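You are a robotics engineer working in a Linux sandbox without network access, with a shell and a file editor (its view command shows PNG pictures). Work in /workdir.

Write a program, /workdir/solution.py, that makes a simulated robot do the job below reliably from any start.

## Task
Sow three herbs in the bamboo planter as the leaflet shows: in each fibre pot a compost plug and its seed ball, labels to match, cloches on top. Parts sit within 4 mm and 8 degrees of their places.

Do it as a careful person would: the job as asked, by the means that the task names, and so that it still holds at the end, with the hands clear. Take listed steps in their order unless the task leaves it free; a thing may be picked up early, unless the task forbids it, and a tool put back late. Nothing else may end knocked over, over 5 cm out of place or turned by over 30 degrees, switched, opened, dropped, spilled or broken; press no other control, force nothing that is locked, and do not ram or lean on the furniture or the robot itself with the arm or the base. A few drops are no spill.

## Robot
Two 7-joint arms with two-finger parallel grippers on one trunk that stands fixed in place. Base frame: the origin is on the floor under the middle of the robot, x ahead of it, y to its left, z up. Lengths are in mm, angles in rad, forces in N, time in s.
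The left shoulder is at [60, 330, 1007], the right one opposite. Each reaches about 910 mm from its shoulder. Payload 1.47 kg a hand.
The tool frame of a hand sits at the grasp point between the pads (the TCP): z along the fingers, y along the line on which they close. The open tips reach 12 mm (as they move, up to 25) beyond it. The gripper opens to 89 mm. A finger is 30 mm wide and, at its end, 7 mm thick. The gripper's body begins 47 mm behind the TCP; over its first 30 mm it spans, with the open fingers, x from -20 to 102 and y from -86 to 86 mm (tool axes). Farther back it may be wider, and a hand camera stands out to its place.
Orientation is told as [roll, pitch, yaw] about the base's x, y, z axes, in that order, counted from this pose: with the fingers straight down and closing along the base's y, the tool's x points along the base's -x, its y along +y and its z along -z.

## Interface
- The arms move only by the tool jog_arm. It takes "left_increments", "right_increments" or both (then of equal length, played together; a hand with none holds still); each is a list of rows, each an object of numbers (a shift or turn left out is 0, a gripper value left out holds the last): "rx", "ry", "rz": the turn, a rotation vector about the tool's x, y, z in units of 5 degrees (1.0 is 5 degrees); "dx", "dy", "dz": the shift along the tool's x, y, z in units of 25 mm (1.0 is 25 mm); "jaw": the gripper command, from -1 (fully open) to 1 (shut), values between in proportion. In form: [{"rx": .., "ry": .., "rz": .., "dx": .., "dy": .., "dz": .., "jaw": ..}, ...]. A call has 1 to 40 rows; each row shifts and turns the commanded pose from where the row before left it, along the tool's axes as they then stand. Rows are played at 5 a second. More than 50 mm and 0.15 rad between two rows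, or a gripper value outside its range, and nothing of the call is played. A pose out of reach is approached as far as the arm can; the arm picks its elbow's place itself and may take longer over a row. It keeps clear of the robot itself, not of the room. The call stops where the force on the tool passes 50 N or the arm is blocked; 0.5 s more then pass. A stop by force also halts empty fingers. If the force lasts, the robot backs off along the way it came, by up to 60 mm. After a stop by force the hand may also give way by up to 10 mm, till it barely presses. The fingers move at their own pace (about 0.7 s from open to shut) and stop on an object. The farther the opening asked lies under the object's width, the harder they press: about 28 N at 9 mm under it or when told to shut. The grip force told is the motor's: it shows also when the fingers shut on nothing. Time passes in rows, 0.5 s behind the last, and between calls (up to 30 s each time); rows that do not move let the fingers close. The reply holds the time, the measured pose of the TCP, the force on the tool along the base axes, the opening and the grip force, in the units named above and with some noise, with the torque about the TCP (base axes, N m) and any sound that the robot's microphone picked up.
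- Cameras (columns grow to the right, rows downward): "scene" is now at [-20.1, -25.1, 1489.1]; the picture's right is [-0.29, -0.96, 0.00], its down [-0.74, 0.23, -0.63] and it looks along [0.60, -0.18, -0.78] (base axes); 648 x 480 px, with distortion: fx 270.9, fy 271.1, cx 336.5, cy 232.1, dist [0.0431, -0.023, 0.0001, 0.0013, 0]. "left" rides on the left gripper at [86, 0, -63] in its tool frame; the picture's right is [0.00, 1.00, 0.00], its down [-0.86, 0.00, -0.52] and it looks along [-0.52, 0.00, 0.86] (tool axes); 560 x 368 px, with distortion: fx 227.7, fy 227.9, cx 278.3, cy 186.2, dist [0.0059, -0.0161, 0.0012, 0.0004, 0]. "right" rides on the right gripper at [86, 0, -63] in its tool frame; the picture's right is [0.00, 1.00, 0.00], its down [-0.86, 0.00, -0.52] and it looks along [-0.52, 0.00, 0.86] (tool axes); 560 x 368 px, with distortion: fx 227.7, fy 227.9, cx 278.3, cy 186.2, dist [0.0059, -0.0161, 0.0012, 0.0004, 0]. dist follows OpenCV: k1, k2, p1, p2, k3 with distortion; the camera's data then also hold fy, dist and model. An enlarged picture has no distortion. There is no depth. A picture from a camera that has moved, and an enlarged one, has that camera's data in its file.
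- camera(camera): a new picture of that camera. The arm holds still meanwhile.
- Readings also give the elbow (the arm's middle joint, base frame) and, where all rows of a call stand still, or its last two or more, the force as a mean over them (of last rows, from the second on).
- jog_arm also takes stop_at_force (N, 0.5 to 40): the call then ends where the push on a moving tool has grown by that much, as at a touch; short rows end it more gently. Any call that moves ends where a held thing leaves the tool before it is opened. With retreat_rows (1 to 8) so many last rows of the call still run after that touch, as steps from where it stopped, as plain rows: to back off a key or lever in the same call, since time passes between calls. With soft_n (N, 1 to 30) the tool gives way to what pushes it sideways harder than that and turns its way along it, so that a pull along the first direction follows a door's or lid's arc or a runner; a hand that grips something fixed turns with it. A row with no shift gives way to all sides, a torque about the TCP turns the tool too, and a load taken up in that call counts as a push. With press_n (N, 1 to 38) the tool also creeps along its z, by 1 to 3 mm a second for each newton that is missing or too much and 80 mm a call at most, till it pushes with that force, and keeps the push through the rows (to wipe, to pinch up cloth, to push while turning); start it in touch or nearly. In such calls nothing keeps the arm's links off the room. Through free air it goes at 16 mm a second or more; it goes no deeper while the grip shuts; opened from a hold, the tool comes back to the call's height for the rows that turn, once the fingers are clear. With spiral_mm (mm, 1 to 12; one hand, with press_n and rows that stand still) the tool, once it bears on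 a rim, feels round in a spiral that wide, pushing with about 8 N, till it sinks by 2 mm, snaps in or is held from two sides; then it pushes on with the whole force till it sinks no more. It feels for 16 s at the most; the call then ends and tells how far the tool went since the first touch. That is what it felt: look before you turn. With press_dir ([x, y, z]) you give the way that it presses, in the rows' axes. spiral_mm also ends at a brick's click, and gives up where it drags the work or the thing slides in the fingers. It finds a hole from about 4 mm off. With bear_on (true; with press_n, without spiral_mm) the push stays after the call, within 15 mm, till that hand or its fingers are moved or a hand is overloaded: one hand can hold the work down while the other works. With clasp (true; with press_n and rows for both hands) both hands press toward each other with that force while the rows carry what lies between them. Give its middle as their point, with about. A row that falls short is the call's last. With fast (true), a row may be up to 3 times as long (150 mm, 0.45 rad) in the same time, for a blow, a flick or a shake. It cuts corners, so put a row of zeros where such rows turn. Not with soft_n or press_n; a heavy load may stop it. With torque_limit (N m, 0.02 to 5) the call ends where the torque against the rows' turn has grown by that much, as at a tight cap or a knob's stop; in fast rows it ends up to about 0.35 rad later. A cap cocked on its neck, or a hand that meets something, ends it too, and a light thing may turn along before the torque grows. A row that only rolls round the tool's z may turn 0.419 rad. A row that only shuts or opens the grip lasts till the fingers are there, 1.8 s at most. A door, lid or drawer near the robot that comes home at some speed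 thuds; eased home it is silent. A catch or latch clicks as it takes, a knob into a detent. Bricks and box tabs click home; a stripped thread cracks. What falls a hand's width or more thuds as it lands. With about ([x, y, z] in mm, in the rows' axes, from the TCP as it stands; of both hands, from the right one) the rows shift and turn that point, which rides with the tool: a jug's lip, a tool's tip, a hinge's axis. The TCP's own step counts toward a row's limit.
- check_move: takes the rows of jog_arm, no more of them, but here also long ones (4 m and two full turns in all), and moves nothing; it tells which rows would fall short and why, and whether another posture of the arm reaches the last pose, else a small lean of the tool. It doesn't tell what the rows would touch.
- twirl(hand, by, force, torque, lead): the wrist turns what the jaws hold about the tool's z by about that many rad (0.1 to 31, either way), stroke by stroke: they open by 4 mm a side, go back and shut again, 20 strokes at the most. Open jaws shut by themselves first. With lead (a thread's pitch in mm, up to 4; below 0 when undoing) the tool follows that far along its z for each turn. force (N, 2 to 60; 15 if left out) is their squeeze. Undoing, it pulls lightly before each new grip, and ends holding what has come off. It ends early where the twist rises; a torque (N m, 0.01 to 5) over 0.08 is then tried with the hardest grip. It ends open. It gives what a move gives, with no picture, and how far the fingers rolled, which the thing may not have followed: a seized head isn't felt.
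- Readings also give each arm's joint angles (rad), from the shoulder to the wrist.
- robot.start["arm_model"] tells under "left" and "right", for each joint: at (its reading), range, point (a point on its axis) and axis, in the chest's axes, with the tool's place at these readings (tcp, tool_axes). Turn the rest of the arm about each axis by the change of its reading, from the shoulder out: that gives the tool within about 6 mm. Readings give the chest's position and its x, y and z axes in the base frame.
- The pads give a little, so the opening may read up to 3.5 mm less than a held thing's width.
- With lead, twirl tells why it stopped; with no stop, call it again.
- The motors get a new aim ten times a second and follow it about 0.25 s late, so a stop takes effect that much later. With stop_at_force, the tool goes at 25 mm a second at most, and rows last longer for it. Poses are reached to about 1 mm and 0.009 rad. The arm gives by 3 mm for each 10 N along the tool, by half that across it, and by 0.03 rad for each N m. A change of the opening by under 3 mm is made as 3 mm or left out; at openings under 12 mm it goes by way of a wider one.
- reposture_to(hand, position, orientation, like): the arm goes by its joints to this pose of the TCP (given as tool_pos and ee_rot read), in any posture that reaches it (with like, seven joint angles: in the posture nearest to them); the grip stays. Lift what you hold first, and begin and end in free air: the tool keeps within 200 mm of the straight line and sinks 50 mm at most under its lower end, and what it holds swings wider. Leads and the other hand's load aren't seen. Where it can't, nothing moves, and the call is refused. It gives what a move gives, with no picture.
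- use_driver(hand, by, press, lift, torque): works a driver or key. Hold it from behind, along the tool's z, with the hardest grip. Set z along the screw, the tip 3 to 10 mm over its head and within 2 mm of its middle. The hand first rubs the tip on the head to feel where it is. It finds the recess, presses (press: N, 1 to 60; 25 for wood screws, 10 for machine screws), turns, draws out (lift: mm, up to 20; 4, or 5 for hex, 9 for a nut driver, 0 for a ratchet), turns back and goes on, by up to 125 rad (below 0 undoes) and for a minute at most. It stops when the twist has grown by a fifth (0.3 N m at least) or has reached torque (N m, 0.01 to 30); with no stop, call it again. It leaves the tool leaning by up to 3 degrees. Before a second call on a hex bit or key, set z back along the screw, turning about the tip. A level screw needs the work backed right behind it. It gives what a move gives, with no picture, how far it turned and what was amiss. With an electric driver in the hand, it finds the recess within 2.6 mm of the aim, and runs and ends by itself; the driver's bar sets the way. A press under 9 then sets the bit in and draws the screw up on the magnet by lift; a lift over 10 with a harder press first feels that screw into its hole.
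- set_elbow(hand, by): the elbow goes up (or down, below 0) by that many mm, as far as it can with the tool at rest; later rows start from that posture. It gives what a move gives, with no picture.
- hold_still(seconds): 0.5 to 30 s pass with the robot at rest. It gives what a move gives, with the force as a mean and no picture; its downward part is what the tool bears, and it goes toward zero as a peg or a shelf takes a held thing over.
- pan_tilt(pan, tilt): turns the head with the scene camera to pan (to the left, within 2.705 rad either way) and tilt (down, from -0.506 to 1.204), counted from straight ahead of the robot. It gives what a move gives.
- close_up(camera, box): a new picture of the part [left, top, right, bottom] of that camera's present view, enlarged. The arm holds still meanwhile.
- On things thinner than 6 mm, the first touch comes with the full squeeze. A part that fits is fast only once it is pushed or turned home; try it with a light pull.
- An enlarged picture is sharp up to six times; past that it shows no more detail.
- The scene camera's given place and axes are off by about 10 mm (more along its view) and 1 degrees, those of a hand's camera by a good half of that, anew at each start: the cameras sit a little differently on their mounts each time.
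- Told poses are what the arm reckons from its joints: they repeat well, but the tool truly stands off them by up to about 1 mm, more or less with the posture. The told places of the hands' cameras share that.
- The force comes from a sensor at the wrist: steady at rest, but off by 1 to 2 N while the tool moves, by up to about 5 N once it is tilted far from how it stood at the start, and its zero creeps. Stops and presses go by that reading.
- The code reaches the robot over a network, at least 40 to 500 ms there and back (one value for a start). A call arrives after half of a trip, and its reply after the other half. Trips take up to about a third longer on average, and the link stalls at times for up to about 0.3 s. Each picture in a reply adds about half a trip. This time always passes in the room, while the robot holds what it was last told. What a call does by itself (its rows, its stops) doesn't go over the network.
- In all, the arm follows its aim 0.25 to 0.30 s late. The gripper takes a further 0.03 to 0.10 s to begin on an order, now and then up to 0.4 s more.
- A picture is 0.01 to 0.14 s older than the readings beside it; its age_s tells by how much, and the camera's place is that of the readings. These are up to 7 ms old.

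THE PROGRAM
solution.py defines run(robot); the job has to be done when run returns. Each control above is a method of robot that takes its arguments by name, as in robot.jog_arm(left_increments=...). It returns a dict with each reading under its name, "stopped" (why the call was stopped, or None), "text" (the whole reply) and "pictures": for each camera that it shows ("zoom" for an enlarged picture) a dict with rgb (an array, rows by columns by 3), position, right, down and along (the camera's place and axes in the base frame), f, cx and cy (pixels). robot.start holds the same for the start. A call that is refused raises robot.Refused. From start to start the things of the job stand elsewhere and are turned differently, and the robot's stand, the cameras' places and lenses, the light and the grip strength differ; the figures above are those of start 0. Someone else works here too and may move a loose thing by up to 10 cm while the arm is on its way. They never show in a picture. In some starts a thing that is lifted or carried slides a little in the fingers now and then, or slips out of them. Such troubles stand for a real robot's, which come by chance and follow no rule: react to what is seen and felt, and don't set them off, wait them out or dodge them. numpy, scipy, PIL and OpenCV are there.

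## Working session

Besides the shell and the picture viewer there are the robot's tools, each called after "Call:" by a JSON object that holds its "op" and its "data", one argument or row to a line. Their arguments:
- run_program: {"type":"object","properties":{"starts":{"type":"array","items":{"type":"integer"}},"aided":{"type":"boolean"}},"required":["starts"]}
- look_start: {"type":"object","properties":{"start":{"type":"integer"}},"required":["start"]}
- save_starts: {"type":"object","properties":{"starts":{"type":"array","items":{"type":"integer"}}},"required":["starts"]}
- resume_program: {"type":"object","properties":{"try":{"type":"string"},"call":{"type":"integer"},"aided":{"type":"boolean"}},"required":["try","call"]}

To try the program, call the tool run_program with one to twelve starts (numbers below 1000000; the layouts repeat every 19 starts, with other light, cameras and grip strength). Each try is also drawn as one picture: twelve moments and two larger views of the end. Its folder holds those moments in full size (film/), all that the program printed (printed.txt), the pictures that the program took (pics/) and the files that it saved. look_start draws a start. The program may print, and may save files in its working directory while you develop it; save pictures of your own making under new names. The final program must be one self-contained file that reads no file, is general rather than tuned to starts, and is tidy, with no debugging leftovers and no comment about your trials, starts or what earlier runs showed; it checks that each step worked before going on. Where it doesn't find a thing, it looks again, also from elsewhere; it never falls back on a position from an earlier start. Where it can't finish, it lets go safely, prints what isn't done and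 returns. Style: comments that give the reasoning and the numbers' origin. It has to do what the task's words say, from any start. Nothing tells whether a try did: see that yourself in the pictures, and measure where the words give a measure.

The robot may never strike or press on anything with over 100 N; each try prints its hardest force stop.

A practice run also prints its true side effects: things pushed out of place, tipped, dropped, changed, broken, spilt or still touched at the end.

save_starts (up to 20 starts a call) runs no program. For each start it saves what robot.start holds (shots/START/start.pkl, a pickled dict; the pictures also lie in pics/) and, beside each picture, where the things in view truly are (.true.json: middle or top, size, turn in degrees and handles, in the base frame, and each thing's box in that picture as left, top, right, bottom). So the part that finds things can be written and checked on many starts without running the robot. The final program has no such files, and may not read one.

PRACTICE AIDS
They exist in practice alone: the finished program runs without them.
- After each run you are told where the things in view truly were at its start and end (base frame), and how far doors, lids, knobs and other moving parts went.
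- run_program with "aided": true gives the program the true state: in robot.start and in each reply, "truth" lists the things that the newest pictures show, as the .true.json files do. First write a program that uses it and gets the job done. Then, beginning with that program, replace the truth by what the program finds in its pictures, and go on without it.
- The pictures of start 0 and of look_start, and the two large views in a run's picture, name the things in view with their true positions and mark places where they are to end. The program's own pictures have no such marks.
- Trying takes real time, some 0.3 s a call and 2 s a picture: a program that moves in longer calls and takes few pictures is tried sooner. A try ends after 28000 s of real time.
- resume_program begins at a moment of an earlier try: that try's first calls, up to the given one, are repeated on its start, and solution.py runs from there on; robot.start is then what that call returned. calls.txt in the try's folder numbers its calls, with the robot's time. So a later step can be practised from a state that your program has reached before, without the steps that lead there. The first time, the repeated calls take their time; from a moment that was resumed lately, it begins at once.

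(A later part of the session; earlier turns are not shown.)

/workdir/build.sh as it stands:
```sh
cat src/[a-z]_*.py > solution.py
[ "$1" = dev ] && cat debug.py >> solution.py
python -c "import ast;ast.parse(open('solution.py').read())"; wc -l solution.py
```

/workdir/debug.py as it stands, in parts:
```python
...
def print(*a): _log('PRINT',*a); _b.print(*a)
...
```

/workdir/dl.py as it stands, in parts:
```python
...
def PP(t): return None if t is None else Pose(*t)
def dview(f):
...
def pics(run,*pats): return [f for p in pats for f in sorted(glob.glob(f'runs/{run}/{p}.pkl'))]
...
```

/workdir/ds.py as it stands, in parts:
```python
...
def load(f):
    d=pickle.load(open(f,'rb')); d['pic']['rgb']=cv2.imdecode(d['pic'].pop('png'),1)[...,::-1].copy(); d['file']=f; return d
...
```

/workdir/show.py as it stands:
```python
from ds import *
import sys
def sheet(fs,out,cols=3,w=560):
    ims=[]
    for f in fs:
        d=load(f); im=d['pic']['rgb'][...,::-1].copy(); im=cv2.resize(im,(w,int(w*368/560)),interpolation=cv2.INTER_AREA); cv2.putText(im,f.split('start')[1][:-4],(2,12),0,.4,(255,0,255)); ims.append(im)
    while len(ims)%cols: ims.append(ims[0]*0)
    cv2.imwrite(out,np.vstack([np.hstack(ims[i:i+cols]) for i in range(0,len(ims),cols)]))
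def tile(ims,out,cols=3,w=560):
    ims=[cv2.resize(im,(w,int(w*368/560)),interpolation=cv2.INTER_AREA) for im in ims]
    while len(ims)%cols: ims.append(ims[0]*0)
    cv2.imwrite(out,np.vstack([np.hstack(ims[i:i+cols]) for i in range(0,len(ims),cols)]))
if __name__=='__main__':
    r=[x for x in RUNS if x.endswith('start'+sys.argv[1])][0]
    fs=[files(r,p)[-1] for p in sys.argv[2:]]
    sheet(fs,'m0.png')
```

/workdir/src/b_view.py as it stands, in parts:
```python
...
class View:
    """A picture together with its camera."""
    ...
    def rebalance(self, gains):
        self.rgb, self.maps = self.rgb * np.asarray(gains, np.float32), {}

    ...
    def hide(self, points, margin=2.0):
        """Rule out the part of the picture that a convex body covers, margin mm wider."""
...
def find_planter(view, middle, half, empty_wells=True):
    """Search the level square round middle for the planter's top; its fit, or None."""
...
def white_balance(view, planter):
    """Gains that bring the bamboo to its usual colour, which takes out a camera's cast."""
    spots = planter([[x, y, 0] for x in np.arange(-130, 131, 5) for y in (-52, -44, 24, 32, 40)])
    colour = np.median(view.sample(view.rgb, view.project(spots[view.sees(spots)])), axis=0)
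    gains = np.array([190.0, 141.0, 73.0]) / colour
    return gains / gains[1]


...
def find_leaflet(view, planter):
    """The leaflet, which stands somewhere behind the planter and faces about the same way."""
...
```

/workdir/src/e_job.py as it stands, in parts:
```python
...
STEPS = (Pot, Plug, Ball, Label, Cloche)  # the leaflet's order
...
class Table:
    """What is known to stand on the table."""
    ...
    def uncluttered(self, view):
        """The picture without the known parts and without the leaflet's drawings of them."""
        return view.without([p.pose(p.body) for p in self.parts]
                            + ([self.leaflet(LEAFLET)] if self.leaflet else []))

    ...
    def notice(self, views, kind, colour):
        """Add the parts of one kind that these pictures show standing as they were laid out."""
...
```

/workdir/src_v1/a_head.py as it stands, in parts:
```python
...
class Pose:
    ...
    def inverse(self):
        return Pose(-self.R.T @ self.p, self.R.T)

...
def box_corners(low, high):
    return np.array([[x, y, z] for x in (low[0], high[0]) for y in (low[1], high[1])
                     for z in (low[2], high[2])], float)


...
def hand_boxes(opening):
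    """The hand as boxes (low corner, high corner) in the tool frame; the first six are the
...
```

```bash
cd /workdir && cat src/e_job.py
```

```text
# ---------------------------------------------------------------------------- the table

STEPS = (Pot, Plug, Ball, Label, Cloche)  # the leaflet's order


def grid(corners, spacing):
    """Points all over the parallelogram with those four corners."""
    a, b = corners[1] - corners[0], corners[3] - corners[0]
    s, t = np.meshgrid(*[np.linspace(0, 1, int(np.linalg.norm(v) / spacing) + 2) for v in (a, b)])
    return corners[0] + s.reshape(-1, 1) * a + t.reshape(-1, 1) * b


class Table:
    """What is known to stand on the table."""

    def __init__(self, planter):
        self.planter = planter
        self.leaflet = None
        self.herbs = list(HERBS)
        self.parts = []

    @property
    def z(self):
        return self.planter.p[2] - PLANTER_HEIGHT

    def seat(self, kind, station):
        return self.planter @ upright(STATIONS[station], *kind.seat)

    def colour(self, kind, station):
        return self.herbs[station] if kind in (Ball, Label) else None

    def like(self, kind, colour):
        return [p for p in self.parts if type(p) is kind and p.colour is colour]

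    def lacks(self, kind, colour):
        """How many such parts are not accounted for."""
        return (1 if colour else len(STATIONS)) - len(self.like(kind, colour))

    def placed(self, kind, station):
        return next((p for p in self.parts if type(p) is kind and p.station == station), None)

    def obstacles(self, without=()):
        clouds = [self.planter(grid(rectangle(PLANTER_HALF), 12.0))]
        clouds += [p.pose(p.body[::1 + len(p.body) // 60]) for p in self.parts if p not in without]
        if self.leaflet:
            clouds.append(self.leaflet(grid(LEAFLET, 16.0)))
        return np.vstack(clouds)

    def uncluttered(self, view):
        """The picture without the known parts and without the leaflet's drawings of them."""
        return view.without([p.pose(p.body) for p in self.parts]
                            + ([self.leaflet(LEAFLET)] if self.leaflet else []))

    def could_hold(self, part, pose):
        """Whether a part can really be there: in reach, and neither in the table nor in the
        planter, whose wells and coloured dots look like parts."""
        local = self.planter.inverse()(pose([0.0, 0.0, part.height / 2]))
        return (np.linalg.norm(pose.p - SHOULDER) < 1020.0
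                and pose(part.body)[:, 2].min() > self.z - 6.0
                and (local[2] > 0.0 or (np.abs(local[:2]) > PLANTER_HALF + 5.0).any()))

    def notice(self, views, kind, colour):
        """Add the parts of one kind that these pictures show standing as they were laid out."""
        part, level = kind(colour), np.r_[self.planter.p[:2], self.z + kind.stand]
        sightings = [(fit.match ** 4 * view.scale(fit.pose.p), fit.pose) for view in views
                     for fit in find_standing(view, part, level, 560.0)
                     if self.could_hold(part, fit.pose)]
        # A place counts by all the sightings near it, and the sharpest of those tells the pose.
        while sightings and self.lacks(kind, colour):
            near = np.array([[np.linalg.norm(a.p - b.p) < 20.0 for _, a in sightings]
                             for _, b in sightings])
            group = near[np.argmax(near @ [weight for weight, _ in sightings])]
            best = max((s for s, member in zip(sightings, group) if member), key=lambda s: s[0])
            self.parts.append(kind(colour, best[1]))
            sightings = [s for s, member in zip(sightings, group) if not member]

    def notice_stray(self, views, kind, colour, near):
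        """Add one such part that these two pictures show, wherever and however it has come to
        rest.  Returns whether there was one."""
        part = kind(colour)
        for station in range(len(STATIONS)):
            if self.colour(kind, station) is colour and not self.placed(kind, station) \
                    and self.try_seat(views, part, station):
                self.parts.append(part)
                return True
        part, views = kind(colour), [self.uncluttered(view) for view in views]
        fits = [fit for z in (self.z + kind.stand / 2, self.planter.p[2])
                for fit in find_fallen(views, part, np.r_[near[:2], z], 320.0)
                if self.could_hold(part, fit.pose)]
        if fits:
            part.pose = max(fits, key=lambda fit: fit.match).pose
            self.parts.append(part)
        return bool(fits)

    def try_seat(self, views, part, station):
        """Measure the part at that station; returns whether it shows there.  It counts as in
        place within 3 mm and 6 degrees, which leaves the rest of the task's 4 mm and 8 degrees
        for the error of measuring.  What lies deep in a pot cannot be taken out again."""
        seat, part.sunk = self.seat(part, station), part.buried
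        fit = part.fit(views, seat, freedom(4, 4, 0.5, 0.0 if isinstance(part, Ball) else 2.0), 6.0)
        if fit.match < 0.55 or fit.seen < 0.3:
            return False
        part.pose = fit.pose
        if part.drop or self.miss(part, station) < 3.0 and fit.pose.tilt < 6.0:
            part.station = station
        return True

    def miss(self, part, station):
        return float(np.linalg.norm((part.middle - self.seat(part, station).p)[:2]))

    def move_planter(self, pose):
        shift = pose @ self.planter.inverse()
        for part in self.parts:
            if part.station is not None:
                part.pose = shift @ part.pose
        self.planter = pose


# ---------------------------------------------------------------------------- the job

class Sower:
    # Where the hand looks from: x, y and z in the planter's frame, heading against the
    # planter's, pitch.  Each shows the planter and, beyond it, one side of the table.  The
    # four headings and the two pitches set the camera's mount apart from the planter's place.
    LOOKOUTS = ((0, -70, 176, 90, 0), (-110, -30, 190, 180, 20), (0, -50, 226, 270, 25),
                (20, -50, 200, 340, 0))

    def __init__(self, robot):
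        self.robot = robot
        self.arm = Arm(robot)
        self.table = None

    # ---- finding things

    def lookouts(self):
        planter = self.table.planter
        stances = [Stance(planter([x, y, z]), planter.yaw + heading, pitch)
                   for x, y, z, heading, pitch in self.LOOKOUTS]
        return [Stance(s.p, min(s.heading, s.outward + 325.0), s.pitch) for s in stances]

    def look_from_head(self):
        """The head's pictures and the planter in them.  The head turns if it is not in view."""
        ahead = np.array([600.0, -100.0, TABLE_Z + PLANTER_HEIGHT])
        for pan in (None, -0.3, 0.2, -0.8):
            if pan is not None:
                self.robot.pan_tilt(pan=pan, tilt=0.85)
            wide = View(self.robot.camera(camera="scene")["pictures"]["scene"])
            near = View(close_up(self.robot, "scene", wide, ahead + [0, -100, 0], 1000.0))
            fit = find_planter(near, ahead, 500.0) or find_planter(wide, ahead, 500.0)
            if fit:
                return wide, near, fit.pose
        raise Setback("the planter is nowhere to be seen")

    def survey(self):
        """Find the planter, calibrate the hand camera on it, and find everything else."""
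        arm = self.arm
        arm.take_home_posture()
        wide, near, rough = self.look_from_head()
        table = self.table = Table(upright(*rough.p[:2], TABLE_Z + PLANTER_HEIGHT, rough.yaw))
        table.leaflet = find_leaflet(wide, rough)
        sightings, close, around = [], [], []
        for stance in self.lookouts():
            self.travel(stance, margin=40.0)
            view = arm.look(table.planter.p, 360.0)
            fit = find_planter(view, table.planter.p, 220.0)
            if fit:
                fit = fit_outline([view], planter_outline(True), fit.pose, freedom(5, 5, 5, 1, 1),
                                  (1.5, 1.0, 1.0))
                sightings.append((view.told, view.told.inverse() @ fit.pose))
                close.append(view)
            around.append(arm.look())
        if len(sightings) < 3:
            raise Setback("the hand camera does not find the planter")
        mount, planter, misfit = solve_mount(sightings)
        if misfit.max() > 5.0:
            raise Setback("the planter moved while it was being measured")

        arm.mount, table.planter = mount, planter
        for view in close + around:
            view.camera = view.told @ mount
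        for view in (wide, near):
            view.camera = planter @ rough.inverse() @ view.told
        arm.gains = white_balance(close[0], planter)
        near.rebalance(white_balance(near, planter))
        for view in close + around:
            view.rebalance(arm.gains)
        table.leaflet = find_leaflet(wide, planter)
        table.herbs = next(filter(None, (read_herbs(v, planter) for v in close)), table.herbs)
        views = [table.uncluttered(view) for view in [near] + around]
        for kind in STEPS:
            for colour in HERBS if kind in (Ball, Label) else (None,):
                table.notice(views, kind, colour)

    def search(self, kind, colour, near):
        """Look for the parts of that kind that are not accounted for: from two sides over the
        place near which one was last, then from the lookouts."""
        table = self.table
        stances = []
        for heading in table.planter.yaw + np.array([180.0, 90.0, 270.0]):
            # 190 mm up and 50 mm back, the fingers leave that place in the picture's middle.
            place = np.r_[near[:2], table.z + 190.0] + turn("z", heading) @ [50.0, 0.0, 0.0]
            stances.append(Stance(place, heading, 20.0))
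        for stance in stances + self.lookouts():
            pair = [Stance(stance.pose([0.0, y, 0.0]), stance.heading, stance.pitch)
                    for y in (-35.0, 35.0)]
            if any(s.spare_reach() < 5.0 or self.room(s, FULL_OPENING, table.obstacles()) < 15.0
                   for s in pair):
                continue
            views = []
            for outlook in pair:
                self.travel(outlook, margin=60.0)  # the lost part may stand on the planter
                self.arm.set_jaws(FULL_OPENING)
                views.append(self.arm.look())
            while table.lacks(kind, colour) and table.notice_stray(views, kind, colour, stance.p):
                pass
            if not table.lacks(kind, colour):
                return

    def watch_planter(self, view):
        """Take the planter's place from this picture.  That takes out the error of the arm's
        posture, and follows the planter if it has been pushed."""
        table = self.table
        empty = all(p.station is None for p in table.parts)
        fit = fit_outline([table.uncluttered(view)], planter_outline(empty), table.planter,
                          freedom(2, 2, yaw=1), (5, 3, 1.5, 1))
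        if fit.match < 0.5:
            fit = find_planter(self.arm.look(), table.planter.p, 280.0, empty)
        if fit is None:
            raise Setback("the planter is not where it was")
        table.move_planter(upright(*fit.pose.p[:2], table.planter.p[2], fit.pose.yaw))

    # ---- planning

    def travel(self, goal, margin=12.0):
        """Up, across and down, no higher than it takes to clear everything by margin."""
        arm, start = self.arm, self.arm.stance
        if np.linalg.norm(goal.p - start.p) + 2 * abs(goal.heading - start.heading) > 12.0:
            boxes = hand_boxes(arm.opening)
            if arm.load:
                held = arm.grip(arm.load.body)
                boxes.append((held.min(axis=0), held.max(axis=0)))
            points = self.table.obstacles([arm.load])
            ways = []
            for z in max(start.p[2], goal.p[2]) + np.arange(0.0, 200.0, 10.0):
                up, over = start.raised(z - start.p[2]), goal.raised(z - goal.p[2])
                room = min(clearance(step.pose, boxes, points)
                           for step in [up] + up.steps_to(over, 20.0))
                ways.append((min(room, margin), up, over))
                if room > margin:
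                    break
            room, up, over = max(ways, key=lambda way: way[0])
            if room < 5.0:
                raise Setback("there is no free way")
            if not arm.move(up, up, over, over, goal, pace=30.0 if arm.load else 40.0):
                raise Setback("the hand was stopped on its way")
        arm.settle_at(goal, 1.5)

    def room(self, stance, opening, points):
        """How far the hand keeps from those points.  The table counts fourfold, since its
        height is known much better than the places of things."""
        boxes = hand_boxes(opening)
        lowest = min(stance.pose(box_corners(*box))[:, 2].min() for box in boxes)
        return min(clearance(stance.pose, boxes, points), 4.0 * (lowest - self.table.z))

    @staticmethod
    def stance_for(pose, grip, heading):
        """The stance at which a part that is held with that grip has that pose."""
        axis = turn("z", -heading) @ pose.R[:, 2]
        pitch = np.degrees(np.arctan2(grip.R[0, 2], -grip.R[2, 2]) + np.arctan2(axis[0], axis[2]))
        return Stance(pose.p - hand_axes(heading, pitch) @ grip.p, heading, float(pitch))

    def best_stance(self, part, pose, grip, opening, rise, points):
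        """(cost, stance) of the best heading to hold the part there and to rise with it.
        With the camera over the planter's far end the hand sees along all of it."""
        options = []
        for heading in part.headings(pose):
            stance = self.stance_for(pose, grip, heading)
            reach = min(stance.spare_reach(), stance.raised(rise).spare_reach())
            if reach < 10.0 or not -40.0 < stance.pitch < 65.0:
                continue
            room = self.room(stance, opening, points)
            if room > 1.0:
                swing = abs(wrap(heading - self.table.planter.yaw - 180.0))
                cost = 4.0 * max(0.0, 12.0 - room) + 0.25 * abs(stance.pitch) + 0.05 * swing
                options.append((cost, stance))
        return min(options, key=lambda option: option[0], default=(np.inf, None))

    def plan(self, part, station):
        """The grip, and the headings to take and to put the part; None if there are none.
        The hand pitches only as far as the reach, the neighbours or the part's tilt call for."""
        table = self.table
        source, seat = part.straightened(), table.seat(part, station).shifted(part.drop * UP)
        at_source = table.obstacles([part])
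        at_seat = table.obstacles([part] + [p for p in table.parts
                                            if part.drop and p.station == station])
        carry = table.planter.p[2] + (95.0 if isinstance(part, (Cloche, Label)) else 50.0)
        best, plan = np.inf, None
        for pitch in sorted(range(-25 if source.tilt else 0, 60, 5), key=abs):
            if 0.25 * abs(pitch) > best:
                break
            grip = part.grip(pitch)
            take = self.best_stance(part, source, grip, part.jaws[0], carry - source.p[2],
                                    at_source)
            put = self.best_stance(part, seat, grip, part.jaws[2], carry - seat.p[2], at_seat)
            if take[0] + put[0] < best:
                best, plan = take[0] + put[0], (grip, take[1].heading, put[1].heading)
        return plan

    # ---- taking and putting

    def take(self, part, grip, heading):
        """Look at the part from just over it until it shows where it is expected, grip it and
        lift it clear."""
        arm = self.arm
        arm.set_jaws(part.jaws[0])
        grasp = self.stance_for(part.straightened(), grip, heading)
        for _ in range(6):
            above = part.pose(part.body)[:, 2].max() - part.pose([0.0, 0.0, part.pinch])[2]
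            self.travel(grasp.raised(above + 18.0))
            fit = part.locate([arm.look(part.middle, 150.0)], part.pose, 8.0)
            if fit.match < part.least_match:
                raise Setback(f"the {part} is not where it was")
            part.pose, before = fit.pose, grasp
            heading = min(part.headings(part.pose), key=lambda h: abs(wrap(h - before.heading)))
            grasp = self.stance_for(part.straightened(), grip, heading)
            if np.linalg.norm(grasp.p - before.p) + 0.2 * abs(grasp.heading - before.heading) < 1.5:
                break
        else:
            raise Setback(f"the {part} does not stay still")

        arm.move(grasp, pace=6.0, touch=4.0)
        if arm.tool.p[2] > grasp.p[2] + 2.5:
            raise Setback(f"the fingers met something on the way down to the {part}")
        if isinstance(part, Pot):
            arm.set_jaws(part.width + 7.0)  # a short last stroke does not hit the thin wall
        arm.set_jaws(part.jaws[1])
        if not arm.holds_something() or arm.opening > part.width + 5.0:
            arm.set_jaws(part.jaws[0])
            raise Setback(f"the fingers did not close on the {part}")
        arm.load, arm.source = part, arm.stance
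        arm.grip = arm.tool.inverse() @ grasp.pose @ grip
        part.sunk, part.held = 0.0, True
        arm.move(arm.stance.raised(34.0), pace=12.0)

    def measure_load(self, view):
        """The pads keep the part between them, but it may have slid or turned there."""
        arm, part = self.arm, self.arm.load
        expected = arm.tool @ arm.grip
        across = arm.tool.R[:, 1]
        ahead, zero = np.cross(across, UP), np.zeros(3)
        sink = 0.3 if isinstance(part, Label) else 2.0  # seen edge on, a label shows no size
        moves = [np.r_[3.0 * ahead, zero], np.r_[3.0 * across, zero], np.r_[sink * UP, zero]]
        if not isinstance(part, Ball):
            moves.append(np.r_[zero, 3.0 * across])
        if isinstance(part, Label):
            moves.append(np.r_[zero, 0.5 * ahead])
        for reach in (3.0, 10.0):
            fit = part.fit([view], expected, moves, reach, part.pinch)
            if fit.match > 0.5:
                break
        else:
            raise Setback(f"the {part} is not in the fingers as it should be")
        # Half hidden by the fingers, a round part is measured to some 1 mm along the line of
        # sight.  A smaller change than twice that says less than the look before the grip.
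        shift = fit.pose.p - expected.p
        steady = np.hypot(shift @ ahead, shift[2]) < 2.0 and not isinstance(part, Label)
        part.pose = expected.shifted((shift @ across) * across) if steady else fit.pose
        arm.grip = arm.tool.inverse() @ part.pose

    def target(self, part, station):
        """The pose to bring the part to.  A plug or a ball has at least 1.4 mm of play in what
        takes it; 1 mm of that is used to make up for the miss of that part."""
        seat = self.table.seat(part, station)
        under = self.table.placed({Plug: Pot, Ball: Plug}.get(type(part)), station)
        if under is None:
            return seat
        miss = (under.middle - seat.p) * [1.0, 1.0, 0.0]
        return seat.shifted(miss * max(0.0, 1.0 - 1.0 / (np.linalg.norm(miss) + 1e-6)))

    def line_up(self, part, station, heading, aside):
        """Hold the part just over its way in, by a picture that shows both it and the planter.
        Returns the stance that would seat it."""
        arm, table = self.arm, self.table
        label, lift = isinstance(part, Label), part.entry + 7.0
        for look in range(4):
            target = self.target(part, station).shifted(aside * table.planter.R[:, 1])
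            heading = min(part.headings(target), key=lambda h: abs(wrap(h - heading)))
            seated = self.stance_for(target, arm.grip, heading)
            # A label would hide its slot from the camera, so it is held back for the picture.
            back = turn("z", heading) @ [16.0 if label else 0.0, 0.0, 0.0]
            outlook = Stance(seated.p + back + lift * UP, heading, seated.pitch)
            if look and np.linalg.norm(outlook.pose(arm.grip.p) - arm.tool(arm.grip.p)) < 2.5:
                break
            self.travel(outlook)
            view = arm.look(target.p + (lift + 8.0) * UP, 210.0)
            self.measure_load(view)
            self.watch_planter(view)
        else:
            raise Setback(f"the {part} does not stay still")
        if label:
            arm.settle_at(seated.raised(lift), 0.35, arm.grip.p, table.planter.R[:, 1])
        else:
            arm.settle_at(seated.raised(lift), 0.7, arm.grip.p, np.eye(3)[:2])
        return seated

    def put(self, part, station, heading):
        """Lower the part into its place until it touches down, and let it go."""
        arm = self.arm
        # A label has 0.8 mm of play in its slot: if it lands beside it, feel to either side.
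        for aside in (0.0, 0.0, 0.7, -0.7, 1.4, -1.4):
            seated = self.line_up(part, station, heading, aside)
            goal = seated.raised(part.drop)
            if not arm.move(goal, pace=4.0, touch=3.0) and isinstance(part, Label) \
                    and arm.tool.p[2] < goal.p[2] + part.entry - 3.5:
                arm.move(goal, pace=4.0, touch=8.0)  # its point is in, and rubs on the slot's end
            if arm.tool.p[2] < goal.p[2] + 8.0:  # on any rim it would have stopped far higher
                break
            arm.move(seated.raised(part.entry + 7.0), pace=12.0)
        else:
            raise Setback(f"the {part} does not go into its place")
        arm.load, part.held = None, False
        part.pose = self.table.seat(part, station)
        arm.set_jaws(part.jaws[2])
        arm.move(arm.stance.raised(max(part.height - part.pinch + 22.0, 45.0)), pace=15.0)

    def inspect(self, part, station):
        view = self.arm.look(part.middle, 210.0)
        self.watch_planter(view)
        if not self.table.try_seat([view], part, station):
            raise Setback(f"the {part} is not in its place")

    def let_go(self):
        """After a setback: return what the hand holds to where it was taken, and rise clear."""
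        arm, part = self.arm, self.arm.load
        if part is not None:
            try:
                if arm.holds_something():
                    self.travel(arm.source.raised(34.0))
                    arm.move(arm.source, pace=4.0, touch=3.0)
            except Setback:
                if arm.holds_something():  # no way back: set it down on what is under it
                    foot = (arm.tool @ arm.grip).p[2]
                    arm.load = None
                    arm.move(arm.stance.raised(self.table.z - foot), pace=4.0, touch=3.0)
            arm.load = None
            arm.set_jaws(part.jaws[2])
        if self.table and arm.tool.p[2] < self.table.z + 150.0:
            arm.move(arm.stance.raised(self.table.z + 150.0 - arm.tool.p[2]), pace=15.0)

    def fill(self, kind, station):
        """Bring a part of that kind to the station, in four attempts at most."""
        table = self.table
        colour, last_seen = table.colour(kind, station), None
        for _ in range(4):
            part = None
            try:
                if table.lacks(kind, colour):
                    self.search(kind, colour, self.arm.tool.p if last_seen is None else last_seen)
                if table.placed(kind, station):
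                    return
                # The nearest part first: then none stands under its way to the station.
                loose = sorted((p for p in table.like(kind, colour) if p.station is None),
                               key=lambda p: table.miss(p, station))
                plans = ((p, self.plan(p, station)) for p in loose)
                part, plan = next((pair for pair in plans if pair[1]), (None, None))
                if part is None:
                    print(f"The hand finds no {kind(colour)} that it can get at.")
                    return
                grip, take_heading, put_heading = plan
                self.take(part, grip, take_heading)
                self.put(part, station, put_heading)
                self.inspect(part, station)
                if part.station == station:
                    return
            except Setback as setback:
                print(f"Station {station + 1}: {setback}.")
                self.let_go()
                if part is not None:
                    table.parts.remove(part)
                    last_seen = self.arm.tool.p

    def sow(self):
        for attempts_left in (2, 1, 0):
            try:
                self.survey()
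                break
            except Setback:
                if not attempts_left:
                    raise
        table = self.table
        for kind in STEPS:
            # The far station first, so that nothing is carried over what is already there.
            source = [p.pose.p for p in table.parts if type(p) is kind] or [table.planter.p]
            order = (0, 1, 2) if table.planter.inverse()(np.mean(source, axis=0))[0] > 0 \
                else (2, 1, 0)
            for station in order * 2:  # a part that was hemmed in may be free the second time
                if not table.placed(kind, station):
                    self.fill(kind, station)
            if not all(table.placed(kind, station) for station in order):
                break  # the next step would cover up what is missing
        self.travel(self.lookouts()[1])

    def report(self):
        for kind in STEPS:
            for station in range(len(STATIONS)):
                part = self.table and self.table.placed(kind, station)
                if not part:
                    print(f"Not done: the {kind.name} at station {station + 1}.")
                elif self.table.miss(part, station) > 4.0:
                    print(f"Not done: the {part} at station {station + 1} sits "
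                          f"{self.table.miss(part, station):.1f} mm off its place.")


def run(robot):
    sower = Sower(robot)
    try:
        park_left_arm(robot)
        sower.sow()
    except (Setback, robot.Refused) as reason:
        print(f"Giving up: {reason}")
        sower.let_go()
    sower.report()
```

```bash
cd /workdir && nproc && free -g && sh build.sh dev && cat t_head.py dl.py dv.py && ls runs | tail -5
```

```text
2
               total        used        free      shared  buff/cache   available
Mem:               3           0           3           0           0           3
Swap:              0           0           0
1512 solution.py
from dl import *
for run in sys.argv[1:]:
    fs=pics(run,'*survey'); d0,_=dview(pics(run,'*Pot*take')[0]); pl=PP(d0['planter'])
    d,v=dview(fs[1])
    rough=find_planter(v,np.array([600,-100,774.]),500).pose
    v.camera=pl@rough.inverse()@v.told; g=white_balance(v,pl); v.rebalance(g)
    print(run,'rough',rough.p,rough.tilt,g)
    z=pl.p[2]-34
    for K,key in ((Cloche,'cloche'),(Pot,'pot'),(Plug,'plug')):
        c=K()
        for t in d['truth']:
            if key in t['name']:
                f=c.fit_standing(v,np.r_[t['centre'][:2],z],8.); print('  ',key,t['centre'],(f.pose.p-t['centre'])[:2].round(),round(f.match,2),round(f.seen,2))
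        print('  found',[(f.pose.p.round().tolist(),round(f.match,2)) for f in find_standing(v,c,np.r_[pl.p[:2],z],560)])
    im=np.clip(v.map(green)*800,0,255).astype(np.uint8); cv2.imwrite('m0.png',np.hstack([im,np.clip((v.map(glass)+.2)*800,0,255).astype(np.uint8)]))
"helpers for runs made with debug.py"
from dv import *
from show import tile
import lib
def PP(t): return None if t is None else Pose(*t)
def dview(f):
    d=load(f); v=View(d['pic'],PP(d['mount']) if d['cam']=='right' else None,d['gains'] if d['cam']=='right' else 1.0)
    if d['cam']=='right':
        for b in hand_boxes(d['width'])[:6]: v.hide(PP(d['pose'])(box_corners(*b)),2.0)
    ps=[]
    for k,c,p,st,sunk,held in d['parts']:
        q=getattr(lib,k)(c and getattr(lib,c),PP(p)); q.station=st; q.sunk=sunk; q.held=held
        if held: q.pose=PP(d['pose'])@PP(d['grip'])
        ps.append(q)
    d['P']=ps; return d,v
def pics(run,*pats): return [f for p in pats for f in sorted(glob.glob(f'runs/{run}/{p}.pkl'))]
def overlay(f,s=1.5):
    d,v=dview(f); im=draw(v,lambda v,p:[],None,s=s)
    if d['planter']: draw(v,planter_outline(False),PP(d['planter']),im,s,(255,255,0))
    for p in d['P']:
        if v.sees(p.middle[None])[0] or p.held: draw(v,p.outline,p.pose,im,s,(0,0,255) if p.held else (0,255,0))
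    cv2.putText(im,f.split('/')[-1][:-4],(2,16),0,.6,(255,0,255),2); return im
if __name__=='__main__':
    fs=pics(sys.argv[1],*[(p.zfill(3)+'_*' if p.isdigit() else p) for p in sys.argv[2:]]); tile([overlay(f) for f in fs[:12]],'m0.png',3 if len(fs)>4 else 2,600 if len(fs)>4 else 840)
import glob,types,sys
src=''.join(open(f).read() for f in sorted(glob.glob('/workdir/src/[a-z]_*.py')))
open('/workdir/lib.py','w').write(src)
from lib import *
from ds import *
def tool_of(d): return Pose(*d['pose'])
def mkview(d,mount=None,gains=1.0):
    v=View(d['pic'],mount,gains)
    if d['cam']=='right':
        for lo,hi in hand_boxes(d['width'])[:6]: v.hide(tool_of(d)(box_corners(lo,hi)),2.0 if mount is not None else 7)
    return v
def draw(view,outline,pose,im=None,s=1,col=(0,255,0)):
    if im is None: im=cv2.resize(np.clip(view.rgb*(0.6+0.4*view.free[...,None]),0,255).astype(np.uint8)[...,::-1].copy(),None,fx=s,fy=s,interpolation=cv2.INTER_CUBIC)
    for e in outline(view,pose):
        for u in view.project(pose(e.points)): cv2.circle(im,tuple(((u+.5)*s-.5).round().astype(int).tolist()),0 if s<2 else 1,col,-1)
    return im
import pickle
CAL=pickle.load(open('/workdir/cal.pkl','rb'))
def calof(r):
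    mp,mR,pp,yaw,g=CAL[r]; return Pose(mp,mR),upright(*pp,yaw),g
def get(r,pat,i=-1):
    fs=files(r,pat)
    if not fs: return None,None
    d=load(fs[i]); m,pl,g=calof(r)
    return d,(mkview(d,m,g) if d['cam']=='right' else mkview(d))
def true_pose(t): return upright(t['centre'][0],t['centre'][1],t['foot_top_z'][0],t['yaw'])
def central(d,v,key):
    ts=things(d,key); return min(ts,key=lambda t:np.linalg.norm(v.project(np.array(t['centre']))-v.size/2))
np.set_printoptions(precision=2,suppress=True,linewidth=200)
011_start0
012_start0
013_start0
013_start1
013_start2
```

```bash
cd /workdir && cat > t_head.py <<'E'
"replay the survey offline on the pictures of a run"
from dl import *
import time
for run in sys.argv[1:]:
    fs=pics(run,'*survey'); d0,_=dview(pics(run,'*Pot*take')[0]); pl=PP(d0['planter']); mount=PP(d0['mount']); gains=d0['gains']
    ds=[load(f) for f in fs]
    wide,near=View(ds[0]['pic']),View(ds[1]['pic'])
    rough=find_planter(near,np.array([600,-100,774.]),500).pose
    for v in (wide,near): v.camera=pl@rough.inverse()@v.told
    near.rebalance(white_balance(near,pl))
    around=[]
    for d in ds[3::2]:
        v=View(d['pic'],mount,gains)
        for b in hand_boxes(d['width'])[:6]: v.hide(PP(d['pose'])(box_corners(*b)),7.0)
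        around.append(v)
    t=Table(pl); t.leaflet=find_leaflet(wide,pl)
    views=[t.uncluttered(v) for v in [near]+around]
    t0=time.time()
    for kind in STEPS:
        for colour in HERBS if kind in (Ball,Label) else (None,): t.notice(views,kind,colour)
    T=ds[0]['truth']
    print(run,len(t.parts),round(time.time()-t0,1),'s')
    for p in t.parts:
        tt=min([x for x in T if p.name in x['name']],key=lambda x:np.linalg.norm(p.middle-x['centre']))
        print('   ',p,(p.middle-tt['centre']).round(1))
E
python t_head.py 013_start0 013_start1 013_start2
```

```text
013_start0 15 11.5 s
    fibre pot [-0.5  1.  -0.3]
    fibre pot [ 0.6  0.5 -0.3]
    fibre pot [-0.3  1.8 -0.3]
    compost plug [ 1.  -0.5 -0.3]
    compost plug [ 1.9  0.7 -0.3]
    compost plug [ 1.8  0.4 -0.3]
    red seed ball [ 0.2 -0.2 -0.8]
    yellow seed ball [ 0.5  0.2 -0.8]
    blue seed ball [ 1.   0.4 -0.8]
    red label [ 0.1  1.3 -0.3]
    yellow label [ 1.9 -0.  -0.3]
    blue label [ 2.7  0.3 -0.3]
    cloche [ 2.3 -1.1 -0.8]
    cloche [ 1.  -0.4 -0.8]
    cloche [ 2.4  0.1 -0.8]
013_start1 15 10.6 s
    fibre pot [-3.6  1.3 -1.7]
    fibre pot [-1.6 -0.1 -1.7]
    fibre pot [-0.4 -0.8 -1.7]
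    compost plug [-2.5 -1.  -1.7]
    compost plug [-1.2 -1.7 -1.7]
    compost plug [-1.7 -1.6 -1.7]
    red seed ball [-1.1  0.  -2.2]
    yellow seed ball [-2.1 -0.1 -2.2]
    blue seed ball [-1.1  0.8 -2.2]
    red label [-1.   2.1 -1.7]
    yellow label [ 0.4  0.7 -1.7]
    blue label [-0.3  0.5 -1.7]
    cloche [ 1.1  1.  -2.2]
    cloche [-0.1  2.3 -2.2]
    cloche [ 1.   1.7 -2.2]
013_start2 15 9.5 s
    fibre pot [-0.1 -0.1 -0.8]
    fibre pot [-0.7  1.6 -0.9]
    fibre pot [ 2.  -0.1 -0.9]
    compost plug [ 0.9 -0.1 -0.9]
    compost plug [ 0.7  0.1 -0.9]
    compost plug [ 1.   0.8 -0.9]
    red seed ball [-0.3 -0.2 -1.4]
    yellow seed ball [-0.2 -0.1 -1.4]
    blue seed ball [-0.7  0.7 -1.4]
    red label [ 1.5  0.7 -0.9]
    yellow label [ 1.2 -0.4 -0.9]
    blue label [ 0.8  0.4 -0.9]
    cloche [ 3.  -1.7 -1.3]
    cloche [ 0.8  0.1 -1.4]
    cloche [ 2.2 -0.4 -1.4]
```

Call:
{"op": "run_program", "data": {
  "starts": [1,2,3,4,5,6],
  "aided": true
}}

```text
start 1: the program ran to its end; ended at 508 s after 279 calls; force stops 0; side effects: none; picture: runs/014_start1/film.png
truly, at the start (base frame, mm): bamboo planter middle [675.0, -230.0, 757.0], turned -47.0 degrees; fibre pot middle [362.0, -131.0, 769.0], turned -35.0 degrees; compost plug middle [315.0, -64.0, 761.0], turned -23.0 degrees; red seed ball middle [555.0, -277.0, 761.0], turned -31.0 degrees; red basil label middle [649.0, -365.0, 794.0], turned -45.0 degrees; clear cloche middle [747.0, -478.0, 780.0], turned -50.0 degrees; fibre pot middle [450.0, -68.0, 769.0], turned -31.0 degrees; compost plug middle [389.0, -17.0, 761.0], turned -42.0 degrees; yellow seed ball middle [470.0, -225.0, 761.0], turned -31.0 degrees; yellow dill label middle [684.0, -401.0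, 794.0], turned -45.0 degrees; clear cloche middle [818.0, -401.0, 780.0], turned -51.0 degrees; fibre pot middle [550.0, -27.0, 769.0], turned -31.0 degrees; compost plug middle [479.0, 78.0, 761.0], turned -43.0 degrees; blue seed ball middle [512.0, -251.0, 761.0], turned -31.0 degrees; blue parsley label middle [614.0, -330.0, 794.0], turned -45.0 degrees; clear cloche middle [842.0, -550.0, 780.0], turned -50.0 degrees
truly, at the end (base frame, mm): bamboo planter middle [675.0, -230.0, 757.0], turned -47.0 degrees; fibre pot middle [607.0, -173.0, 777.0], turned -30.0 degrees; compost plug middle [608.0, -172.0, 772.0], turned -25.0 degrees; red seed ball middle [608.0, -173.0, 791.0], turned -2.0 degrees; red basil label middle [650.0, -135.0, 794.0], turned -47.0 degrees; clear cloche middle [666.0, -237.0, 814.0], turned -65.0 degrees; fibre pot middle [666.0, -236.0, 777.0], turned -30.0 degrees; compost plug middle [727.0, -302.0, 772.0], turned -40.0 degrees; yellow seed ball middle [667.0, -237.0, 791.0], turned -31.0 degrees; yellow dill label middle [711.0, -198.0, 794.0], turned -47.0 degrees; clear cloche middle [607.0, -174.0, 814.0], turned -66.0 degrees; fibre pot middle [728.0, -302.0, 777.0], turned -30.0 degrees; compost plug middle [667.0, -237.0, 772.0], turned -42.0 degrees; blue seed ball middle [728.0, -303.0, 791.0], turned -31.0 degrees; blue parsley label middle [770.0, -263.0, 794.0], turned -47.0 degrees; clear cloche middle [727.0, -302.0, 814.0], turned -80.0 degrees
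Station 3: the fibre pot is not where it was.
Station 2: the fibre pot slipped out of the fingers.
Station 1: the fibre pot slipped out of the fingers.

start 2: the program ran to its end; ended at 419 s after 242 calls; force stops 0; side effects: none; picture: runs/014_start2/film.png
truly, at the start (base frame, mm): bamboo planter middle [650.0, -238.0, 757.0], turned -51.0 degrees; fibre pot middle [393.0, -155.0, 769.0], turned -65.0 degrees; compost plug middle [311.0, -63.0, 761.0], turned -13.0 degrees; red seed ball middle [531.0, -322.0, 761.0], turned -44.0 degrees; red basil label middle [626.0, -399.0, 794.0], turned -52.0 degrees; clear cloche middle [736.0, -513.0, 780.0], turned -48.0 degrees; fibre pot middle [475.0, -97.0, 769.0], turned -37.0 degrees; compost plug middle [407.0, -55.0, 761.0], turned -38.0 degrees; yellow seed ball middle [459.0, -253.0, 761.0], turned -44.0 degrees; yellow dill label middle [657.0, -438.0, 794.0], turned -52.0 degrees; clear cloche middle [848.0, -357.0, 780.0], turned -48.0 degrees; fibre pot middle [542.0, -25.0, 769.0], turned -34.0 degrees; compost plug middle [487.0, 55.0, 761.0], turned -9.0 degrees; blue seed ball middle [495.0, -288.0, 761.0], turned -44.0 degrees; blue parsley label middle [595.0, -360.0, 794.0], turned -52.0 degrees; clear cloche middle [867.0, -540.0, 780.0], turned -28.0 degrees
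truly, at the end (base frame, mm): bamboo planter middle [650.0, -239.0, 757.0], turned -51.0 degrees; fibre pot middle [586.0, -177.0, 777.0], turned -64.0 degrees; compost plug middle [588.0, -177.0, 772.0], turned -12.0 degrees; red seed ball middle [587.0, -178.0, 791.0], turned -28.0 degrees; red basil label middle [630.0, -142.0, 794.0], turned -51.0 degrees; clear cloche middle [642.0, -245.0, 814.0], turned -48.0 degrees; fibre pot middle [698.0, -313.0, 777.0], turned -37.0 degrees; compost plug middle [698.0, -315.0, 772.0], turned -36.0 degrees; yellow seed ball middle [643.0, -245.0, 791.0], turned -44.0 degrees; yellow dill label middle [685.0, -210.0, 794.0], turned -51.0 degrees; clear cloche middle [587.0, -177.0, 814.0], turned -78.0 degrees; fibre pot middle [642.0, -246.0, 777.0], turned -33.0 degrees; compost plug middle [643.0, -245.0, 772.0], turned -7.0 degrees; blue seed ball middle [698.0, -313.0, 791.0], turned -29.0 degrees; blue parsley label middle [743.0, -277.0, 794.0], turned -51.0 degrees; clear cloche middle [698.0, -314.0, 814.0], turned -43.0 degrees

start 3: the program ran to its end; ended at 461 s after 265 calls; force stops 0; side effects: none; picture: runs/014_start3/film.png
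truly, at the start (base frame, mm): bamboo planter middle [659.0, -210.0, 757.0], turned -38.0 degrees; fibre pot middle [410.0, -175.0, 769.0], turned -47.0 degrees; compost plug middle [315.0, -103.0, 761.0], turned -37.0 degrees; red seed ball middle [547.0, -287.0, 761.0], turned -28.0 degrees; red basil label middle [650.0, -374.0, 794.0], turned -42.0 degrees; clear cloche middle [742.0, -470.0, 780.0], turned -43.0 degrees; fibre pot middle [481.0, -95.0, 769.0], turned -35.0 degrees; compost plug middle [379.0, -71.0, 761.0], turned -55.0 degrees; yellow seed ball middle [459.0, -239.0, 761.0], turned -28.0 degrees; yellow dill label middle [687.0, -407.0, 794.0], turned -42.0 degrees; clear cloche middle [803.0, -366.0, 780.0], turned -19.0 degrees; fibre pot middle [565.0, 23.0, 769.0], turned -71.0 degrees; compost plug middle [448.0, 67.0, 761.0], turned -58.0 degrees; blue seed ball middle [503.0, -263.0, 761.0], turned -28.0 degrees; blue parsley label middle [613.0, -340.0, 794.0], turned -42.0 degrees; clear cloche middle [895.0, -510.0, 780.0], turned -22.0 degrees
truly, at the end (base frame, mm): bamboo planter middle [659.0, -210.0, 757.0], turned -38.0 degrees; fibre pot middle [652.0, -219.0, 777.0], turned -47.0 degrees; compost plug middle [584.0, -165.0, 772.0], turned -35.0 degrees; red seed ball middle [584.0, -164.0, 791.0], turned 2.0 degrees; red basil label middle [618.0, -121.0, 794.0], turned -38.0 degrees; clear cloche middle [653.0, -218.0, 814.0], turned -43.0 degrees; fibre pot middle [722.0, -274.0, 777.0], turned -35.0 degrees; compost plug middle [721.0, -275.0, 772.0], turned -68.0 degrees; yellow seed ball middle [652.0, -221.0, 791.0], turned -28.0 degrees; yellow dill label middle [687.0, -175.0, 794.0], turned -38.0 degrees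; clear cloche middle [583.0, -164.0, 814.0], turned -49.0 degrees; fibre pot middle [583.0, -165.0, 777.0], turned -71.0 degrees; compost plug middle [651.0, -221.0, 772.0], turned -61.0 degrees; blue seed ball middle [722.0, -274.0, 791.0], turned -28.0 degrees; blue parsley label middle [758.0, -228.0, 794.0], turned -38.0 degrees; clear cloche middle [720.0, -273.0, 814.0], turned -37.0 degrees
Station 2: the fibre pot is not where it was.
Station 3: the cloche does not stay still.

start 4: the program ran to its end; ended at 646 s after 341 calls; force stops 0; side effects: none; picture: runs/014_start4/film.png
truly, at the start (base frame, mm): bamboo planter middle [662.0, -196.0, 757.0], turned -45.0 degrees; fibre pot middle [392.0, -155.0, 769.0], turned -44.0 degrees; compost plug middle [321.0, -102.0, 761.0], turned -60.0 degrees; red seed ball middle [542.0, -341.0, 761.0], turned -47.0 degrees; red basil label middle [646.0, -406.0, 794.0], turned -64.0 degrees; clear cloche middle [766.0, -523.0, 780.0], turned -59.0 degrees; fibre pot middle [452.0, -85.0, 769.0], turned -40.0 degrees; compost plug middle [369.0, -44.0, 761.0], turned -66.0 degrees; yellow seed ball middle [474.0, -267.0, 761.0], turned -47.0 degrees; yellow dill label middle [668.0, -451.0, 794.0], turned -64.0 degrees; clear cloche middle [822.0, -352.0, 780.0], turned -57.0 degrees; fibre pot middle [558.0, 35.0, 769.0], turned -52.0 degrees; compost plug middle [464.0, 52.0, 761.0], turned -30.0 degrees; blue seed ball middle [508.0, -304.0, 761.0], turned -47.0 degrees; blue parsley label middle [624.0, -361.0, 794.0], turned -64.0 degrees; clear cloche middle [855.0, -473.0, 780.0], turned -42.0 degrees
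truly, at the end (base frame, mm): bamboo planter middle [662.0, -196.0, 757.0], turned -45.0 degrees; fibre pot middle [592.0, -143.0, 777.0], turned -44.0 degrees; compost plug middle [592.0, -145.0, 772.0], turned -61.0 degrees; red seed ball middle [592.0, -144.0, 791.0], turned -32.0 degrees; red basil label middle [631.0, -103.0, 794.0], turned -44.0 degrees; clear cloche middle [766.0, -523.0, 780.0], turned -59.0 degrees; fibre pot middle [717.0, -266.0, 777.0], turned -9.0 degrees; compost plug middle [656.0, -204.0, 772.0], turned -63.0 degrees; yellow seed ball middle [655.0, -204.0, 791.0], turned -47.0 degrees; yellow dill label middle [694.0, -164.0, 794.0], turned -45.0 degrees; clear cloche middle [822.0, -352.0, 780.0], turned -57.0 degrees; fibre pot middle [655.0, -205.0, 777.0], turned -52.0 degrees; compost plug middle [718.0, -266.0, 772.0], turned -30.0 degrees; blue seed ball middle [717.0, -267.0, 791.0], turned -47.0 degrees; blue parsley label middle [675.0, -338.0, 741.0], turned -113.0 degrees; clear cloche middle [855.0, -473.0, 780.0], turned -42.0 degrees
Station 3: the blue label slipped out of the fingers.
Station 3: the blue label is not where it was.
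The hand finds no blue label that it can get at.
Station 3: the blue label is not where it was.
Station 3: the blue label is not where it was.
Station 3: the blue label is not where it was.
The hand finds no blue label that it can get at.
Not done: the label at station 3.
Not done: the cloche at station 1.
Not done: the cloche at station 2.
Not done: the cloche at station 3.

start 5: the program ran to its end; ended at 848 s after 545 calls; force stops 0; side effects: none; picture: runs/014_start5/film.png
truly, at the start (base frame, mm): bamboo planter middle [661.0, -236.0, 757.0], turned -56.0 degrees; fibre pot middle [401.0, -163.0, 769.0], turned -74.0 degrees; compost plug middle [332.0, -100.0, 761.0], turned -69.0 degrees; red seed ball middle [523.0, -323.0, 761.0], turned -45.0 degrees; red basil label middle [626.0, -393.0, 794.0], turned -48.0 degrees; clear cloche middle [746.0, -492.0, 780.0], turned -47.0 degrees; fibre pot middle [492.0, -119.0, 769.0], turned -37.0 degrees; compost plug middle [376.0, -37.0, 761.0], turned -45.0 degrees; yellow seed ball middle [452.0, -252.0, 761.0], turned -45.0 degrees; yellow dill label middle [659.0, -430.0, 794.0], turned -48.0 degrees; clear cloche middle [855.0, -355.0, 780.0], turned -39.0 degrees; fibre pot middle [604.0, 12.0, 769.0], turned -55.0 degrees; compost plug middle [519.0, 75.0, 761.0], turned -23.0 degrees; blue seed ball middle [487.0, -287.0, 761.0], turned -45.0 degrees; blue parsley label middle [592.0, -356.0, 794.0], turned -48.0 degrees; clear cloche middle [837.0, -564.0, 780.0], turned -51.0 degrees
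truly, at the end (base frame, mm): bamboo planter middle [661.0, -235.0, 757.0], turned -56.0 degrees; fibre pot middle [652.0, -242.0, 777.0], turned -75.0 degrees; compost plug middle [699.0, -317.0, 772.0], turned -71.0 degrees; red seed ball middle [602.0, -169.0, 791.0], turned -45.0 degrees; red basil label middle [652.0, -137.0, 794.0], turned -56.0 degrees; clear cloche middle [652.0, -241.0, 814.0], turned -47.0 degrees; fibre pot middle [701.0, -316.0, 777.0], turned -37.0 degrees; compost plug middle [652.0, -243.0, 772.0], turned -44.0 degrees; yellow seed ball middle [652.0, -242.0, 791.0], turned -45.0 degrees; yellow dill label middle [699.0, -209.0, 794.0], turned -56.0 degrees; clear cloche middle [604.0, -168.0, 814.0], turned -69.0 degrees; fibre pot middle [603.0, -168.0, 777.0], turned -116.0 degrees; compost plug middle [602.0, -170.0, 772.0], turned -22.0 degrees; blue seed ball middle [700.0, -316.0, 791.0], turned -45.0 degrees; blue parsley label middle [746.0, -281.0, 795.0], turned -56.0 degrees; clear cloche middle [700.0, -315.0, 814.0], turned -96.0 degrees
Station 2: the fibre pot is not where it was.
Station 1: the fibre pot is not where it was.
Station 2: the yellow label is not where it was.
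Station 3: the blue label is not where it was.
Station 3: the blue label does not go into its place.
Station 3: the blue label does not go into its place.
Station 3: the blue label does not go into its place.
Station 3: the blue label does not go into its place.
Station 3: the blue label does not go into its place.

start 6: the program ran to its end; ended at 422 s after 237 calls; force stops 0; side effects: none; picture: runs/014_start6/film.png
truly, at the start (base frame, mm): bamboo planter middle [642.0, -233.0, 757.0], turned -33.0 degrees; fibre pot middle [408.0, -159.0, 769.0], turned -52.0 degrees; compost plug middle [311.0, -74.0, 761.0], turned -54.0 degrees; red seed ball middle [523.0, -292.0, 761.0], turned -43.0 degrees; red basil label middle [611.0, -388.0, 794.0], turned -47.0 degrees; clear cloche middle [761.0, -519.0, 780.0], turned -35.0 degrees; fibre pot middle [469.0, -92.0, 769.0], turned -43.0 degrees; compost plug middle [375.0, -39.0, 761.0], turned -60.0 degrees; yellow seed ball middle [450.0, -224.0, 761.0], turned -43.0 degrees; yellow dill label middle [644.0, -425.0, 794.0], turned -47.0 degrees; clear cloche middle [900.0, -318.0, 780.0], turned -34.0 degrees; fibre pot middle [526.0, -19.0, 769.0], turned -56.0 degrees; compost plug middle [444.0, 28.0, 761.0], turned -14.0 degrees; blue seed ball middle [486.0, -258.0, 761.0], turned -43.0 degrees; blue parsley label middle [577.0, -351.0, 794.0], turned -47.0 degrees; clear cloche middle [893.0, -490.0, 780.0], turned -41.0 degrees
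truly, at the end (base frame, mm): bamboo planter middle [642.0, -233.0, 757.0], turned -33.0 degrees; fibre pot middle [635.0, -242.0, 777.0], turned -51.0 degrees; compost plug middle [563.0, -195.0, 772.0], turned -52.0 degrees; red seed ball middle [562.0, -195.0, 791.0], turned 2.0 degrees; red basil label middle [594.0, -145.0, 794.0], turned -33.0 degrees; clear cloche middle [637.0, -241.0, 814.0], turned -35.0 degrees; fibre pot middle [710.0, -291.0, 777.0], turned -74.0 degrees; compost plug middle [636.0, -241.0, 772.0], turned -60.0 degrees; yellow seed ball middle [637.0, -242.0, 791.0], turned -43.0 degrees; yellow dill label middle [667.0, -194.0, 794.0], turned -33.0 degrees; clear cloche middle [562.0, -194.0, 814.0], turned -49.0 degrees; fibre pot middle [562.0, -194.0, 777.0], turned -56.0 degrees; compost plug middle [711.0, -289.0, 772.0], turned -17.0 degrees; blue seed ball middle [710.0, -290.0, 791.0], turned -73.0 degrees; blue parsley label middle [741.0, -243.0, 794.0], turned -33.0 degrees; clear cloche middle [712.0, -289.0, 814.0], turned -56.0 degrees
```

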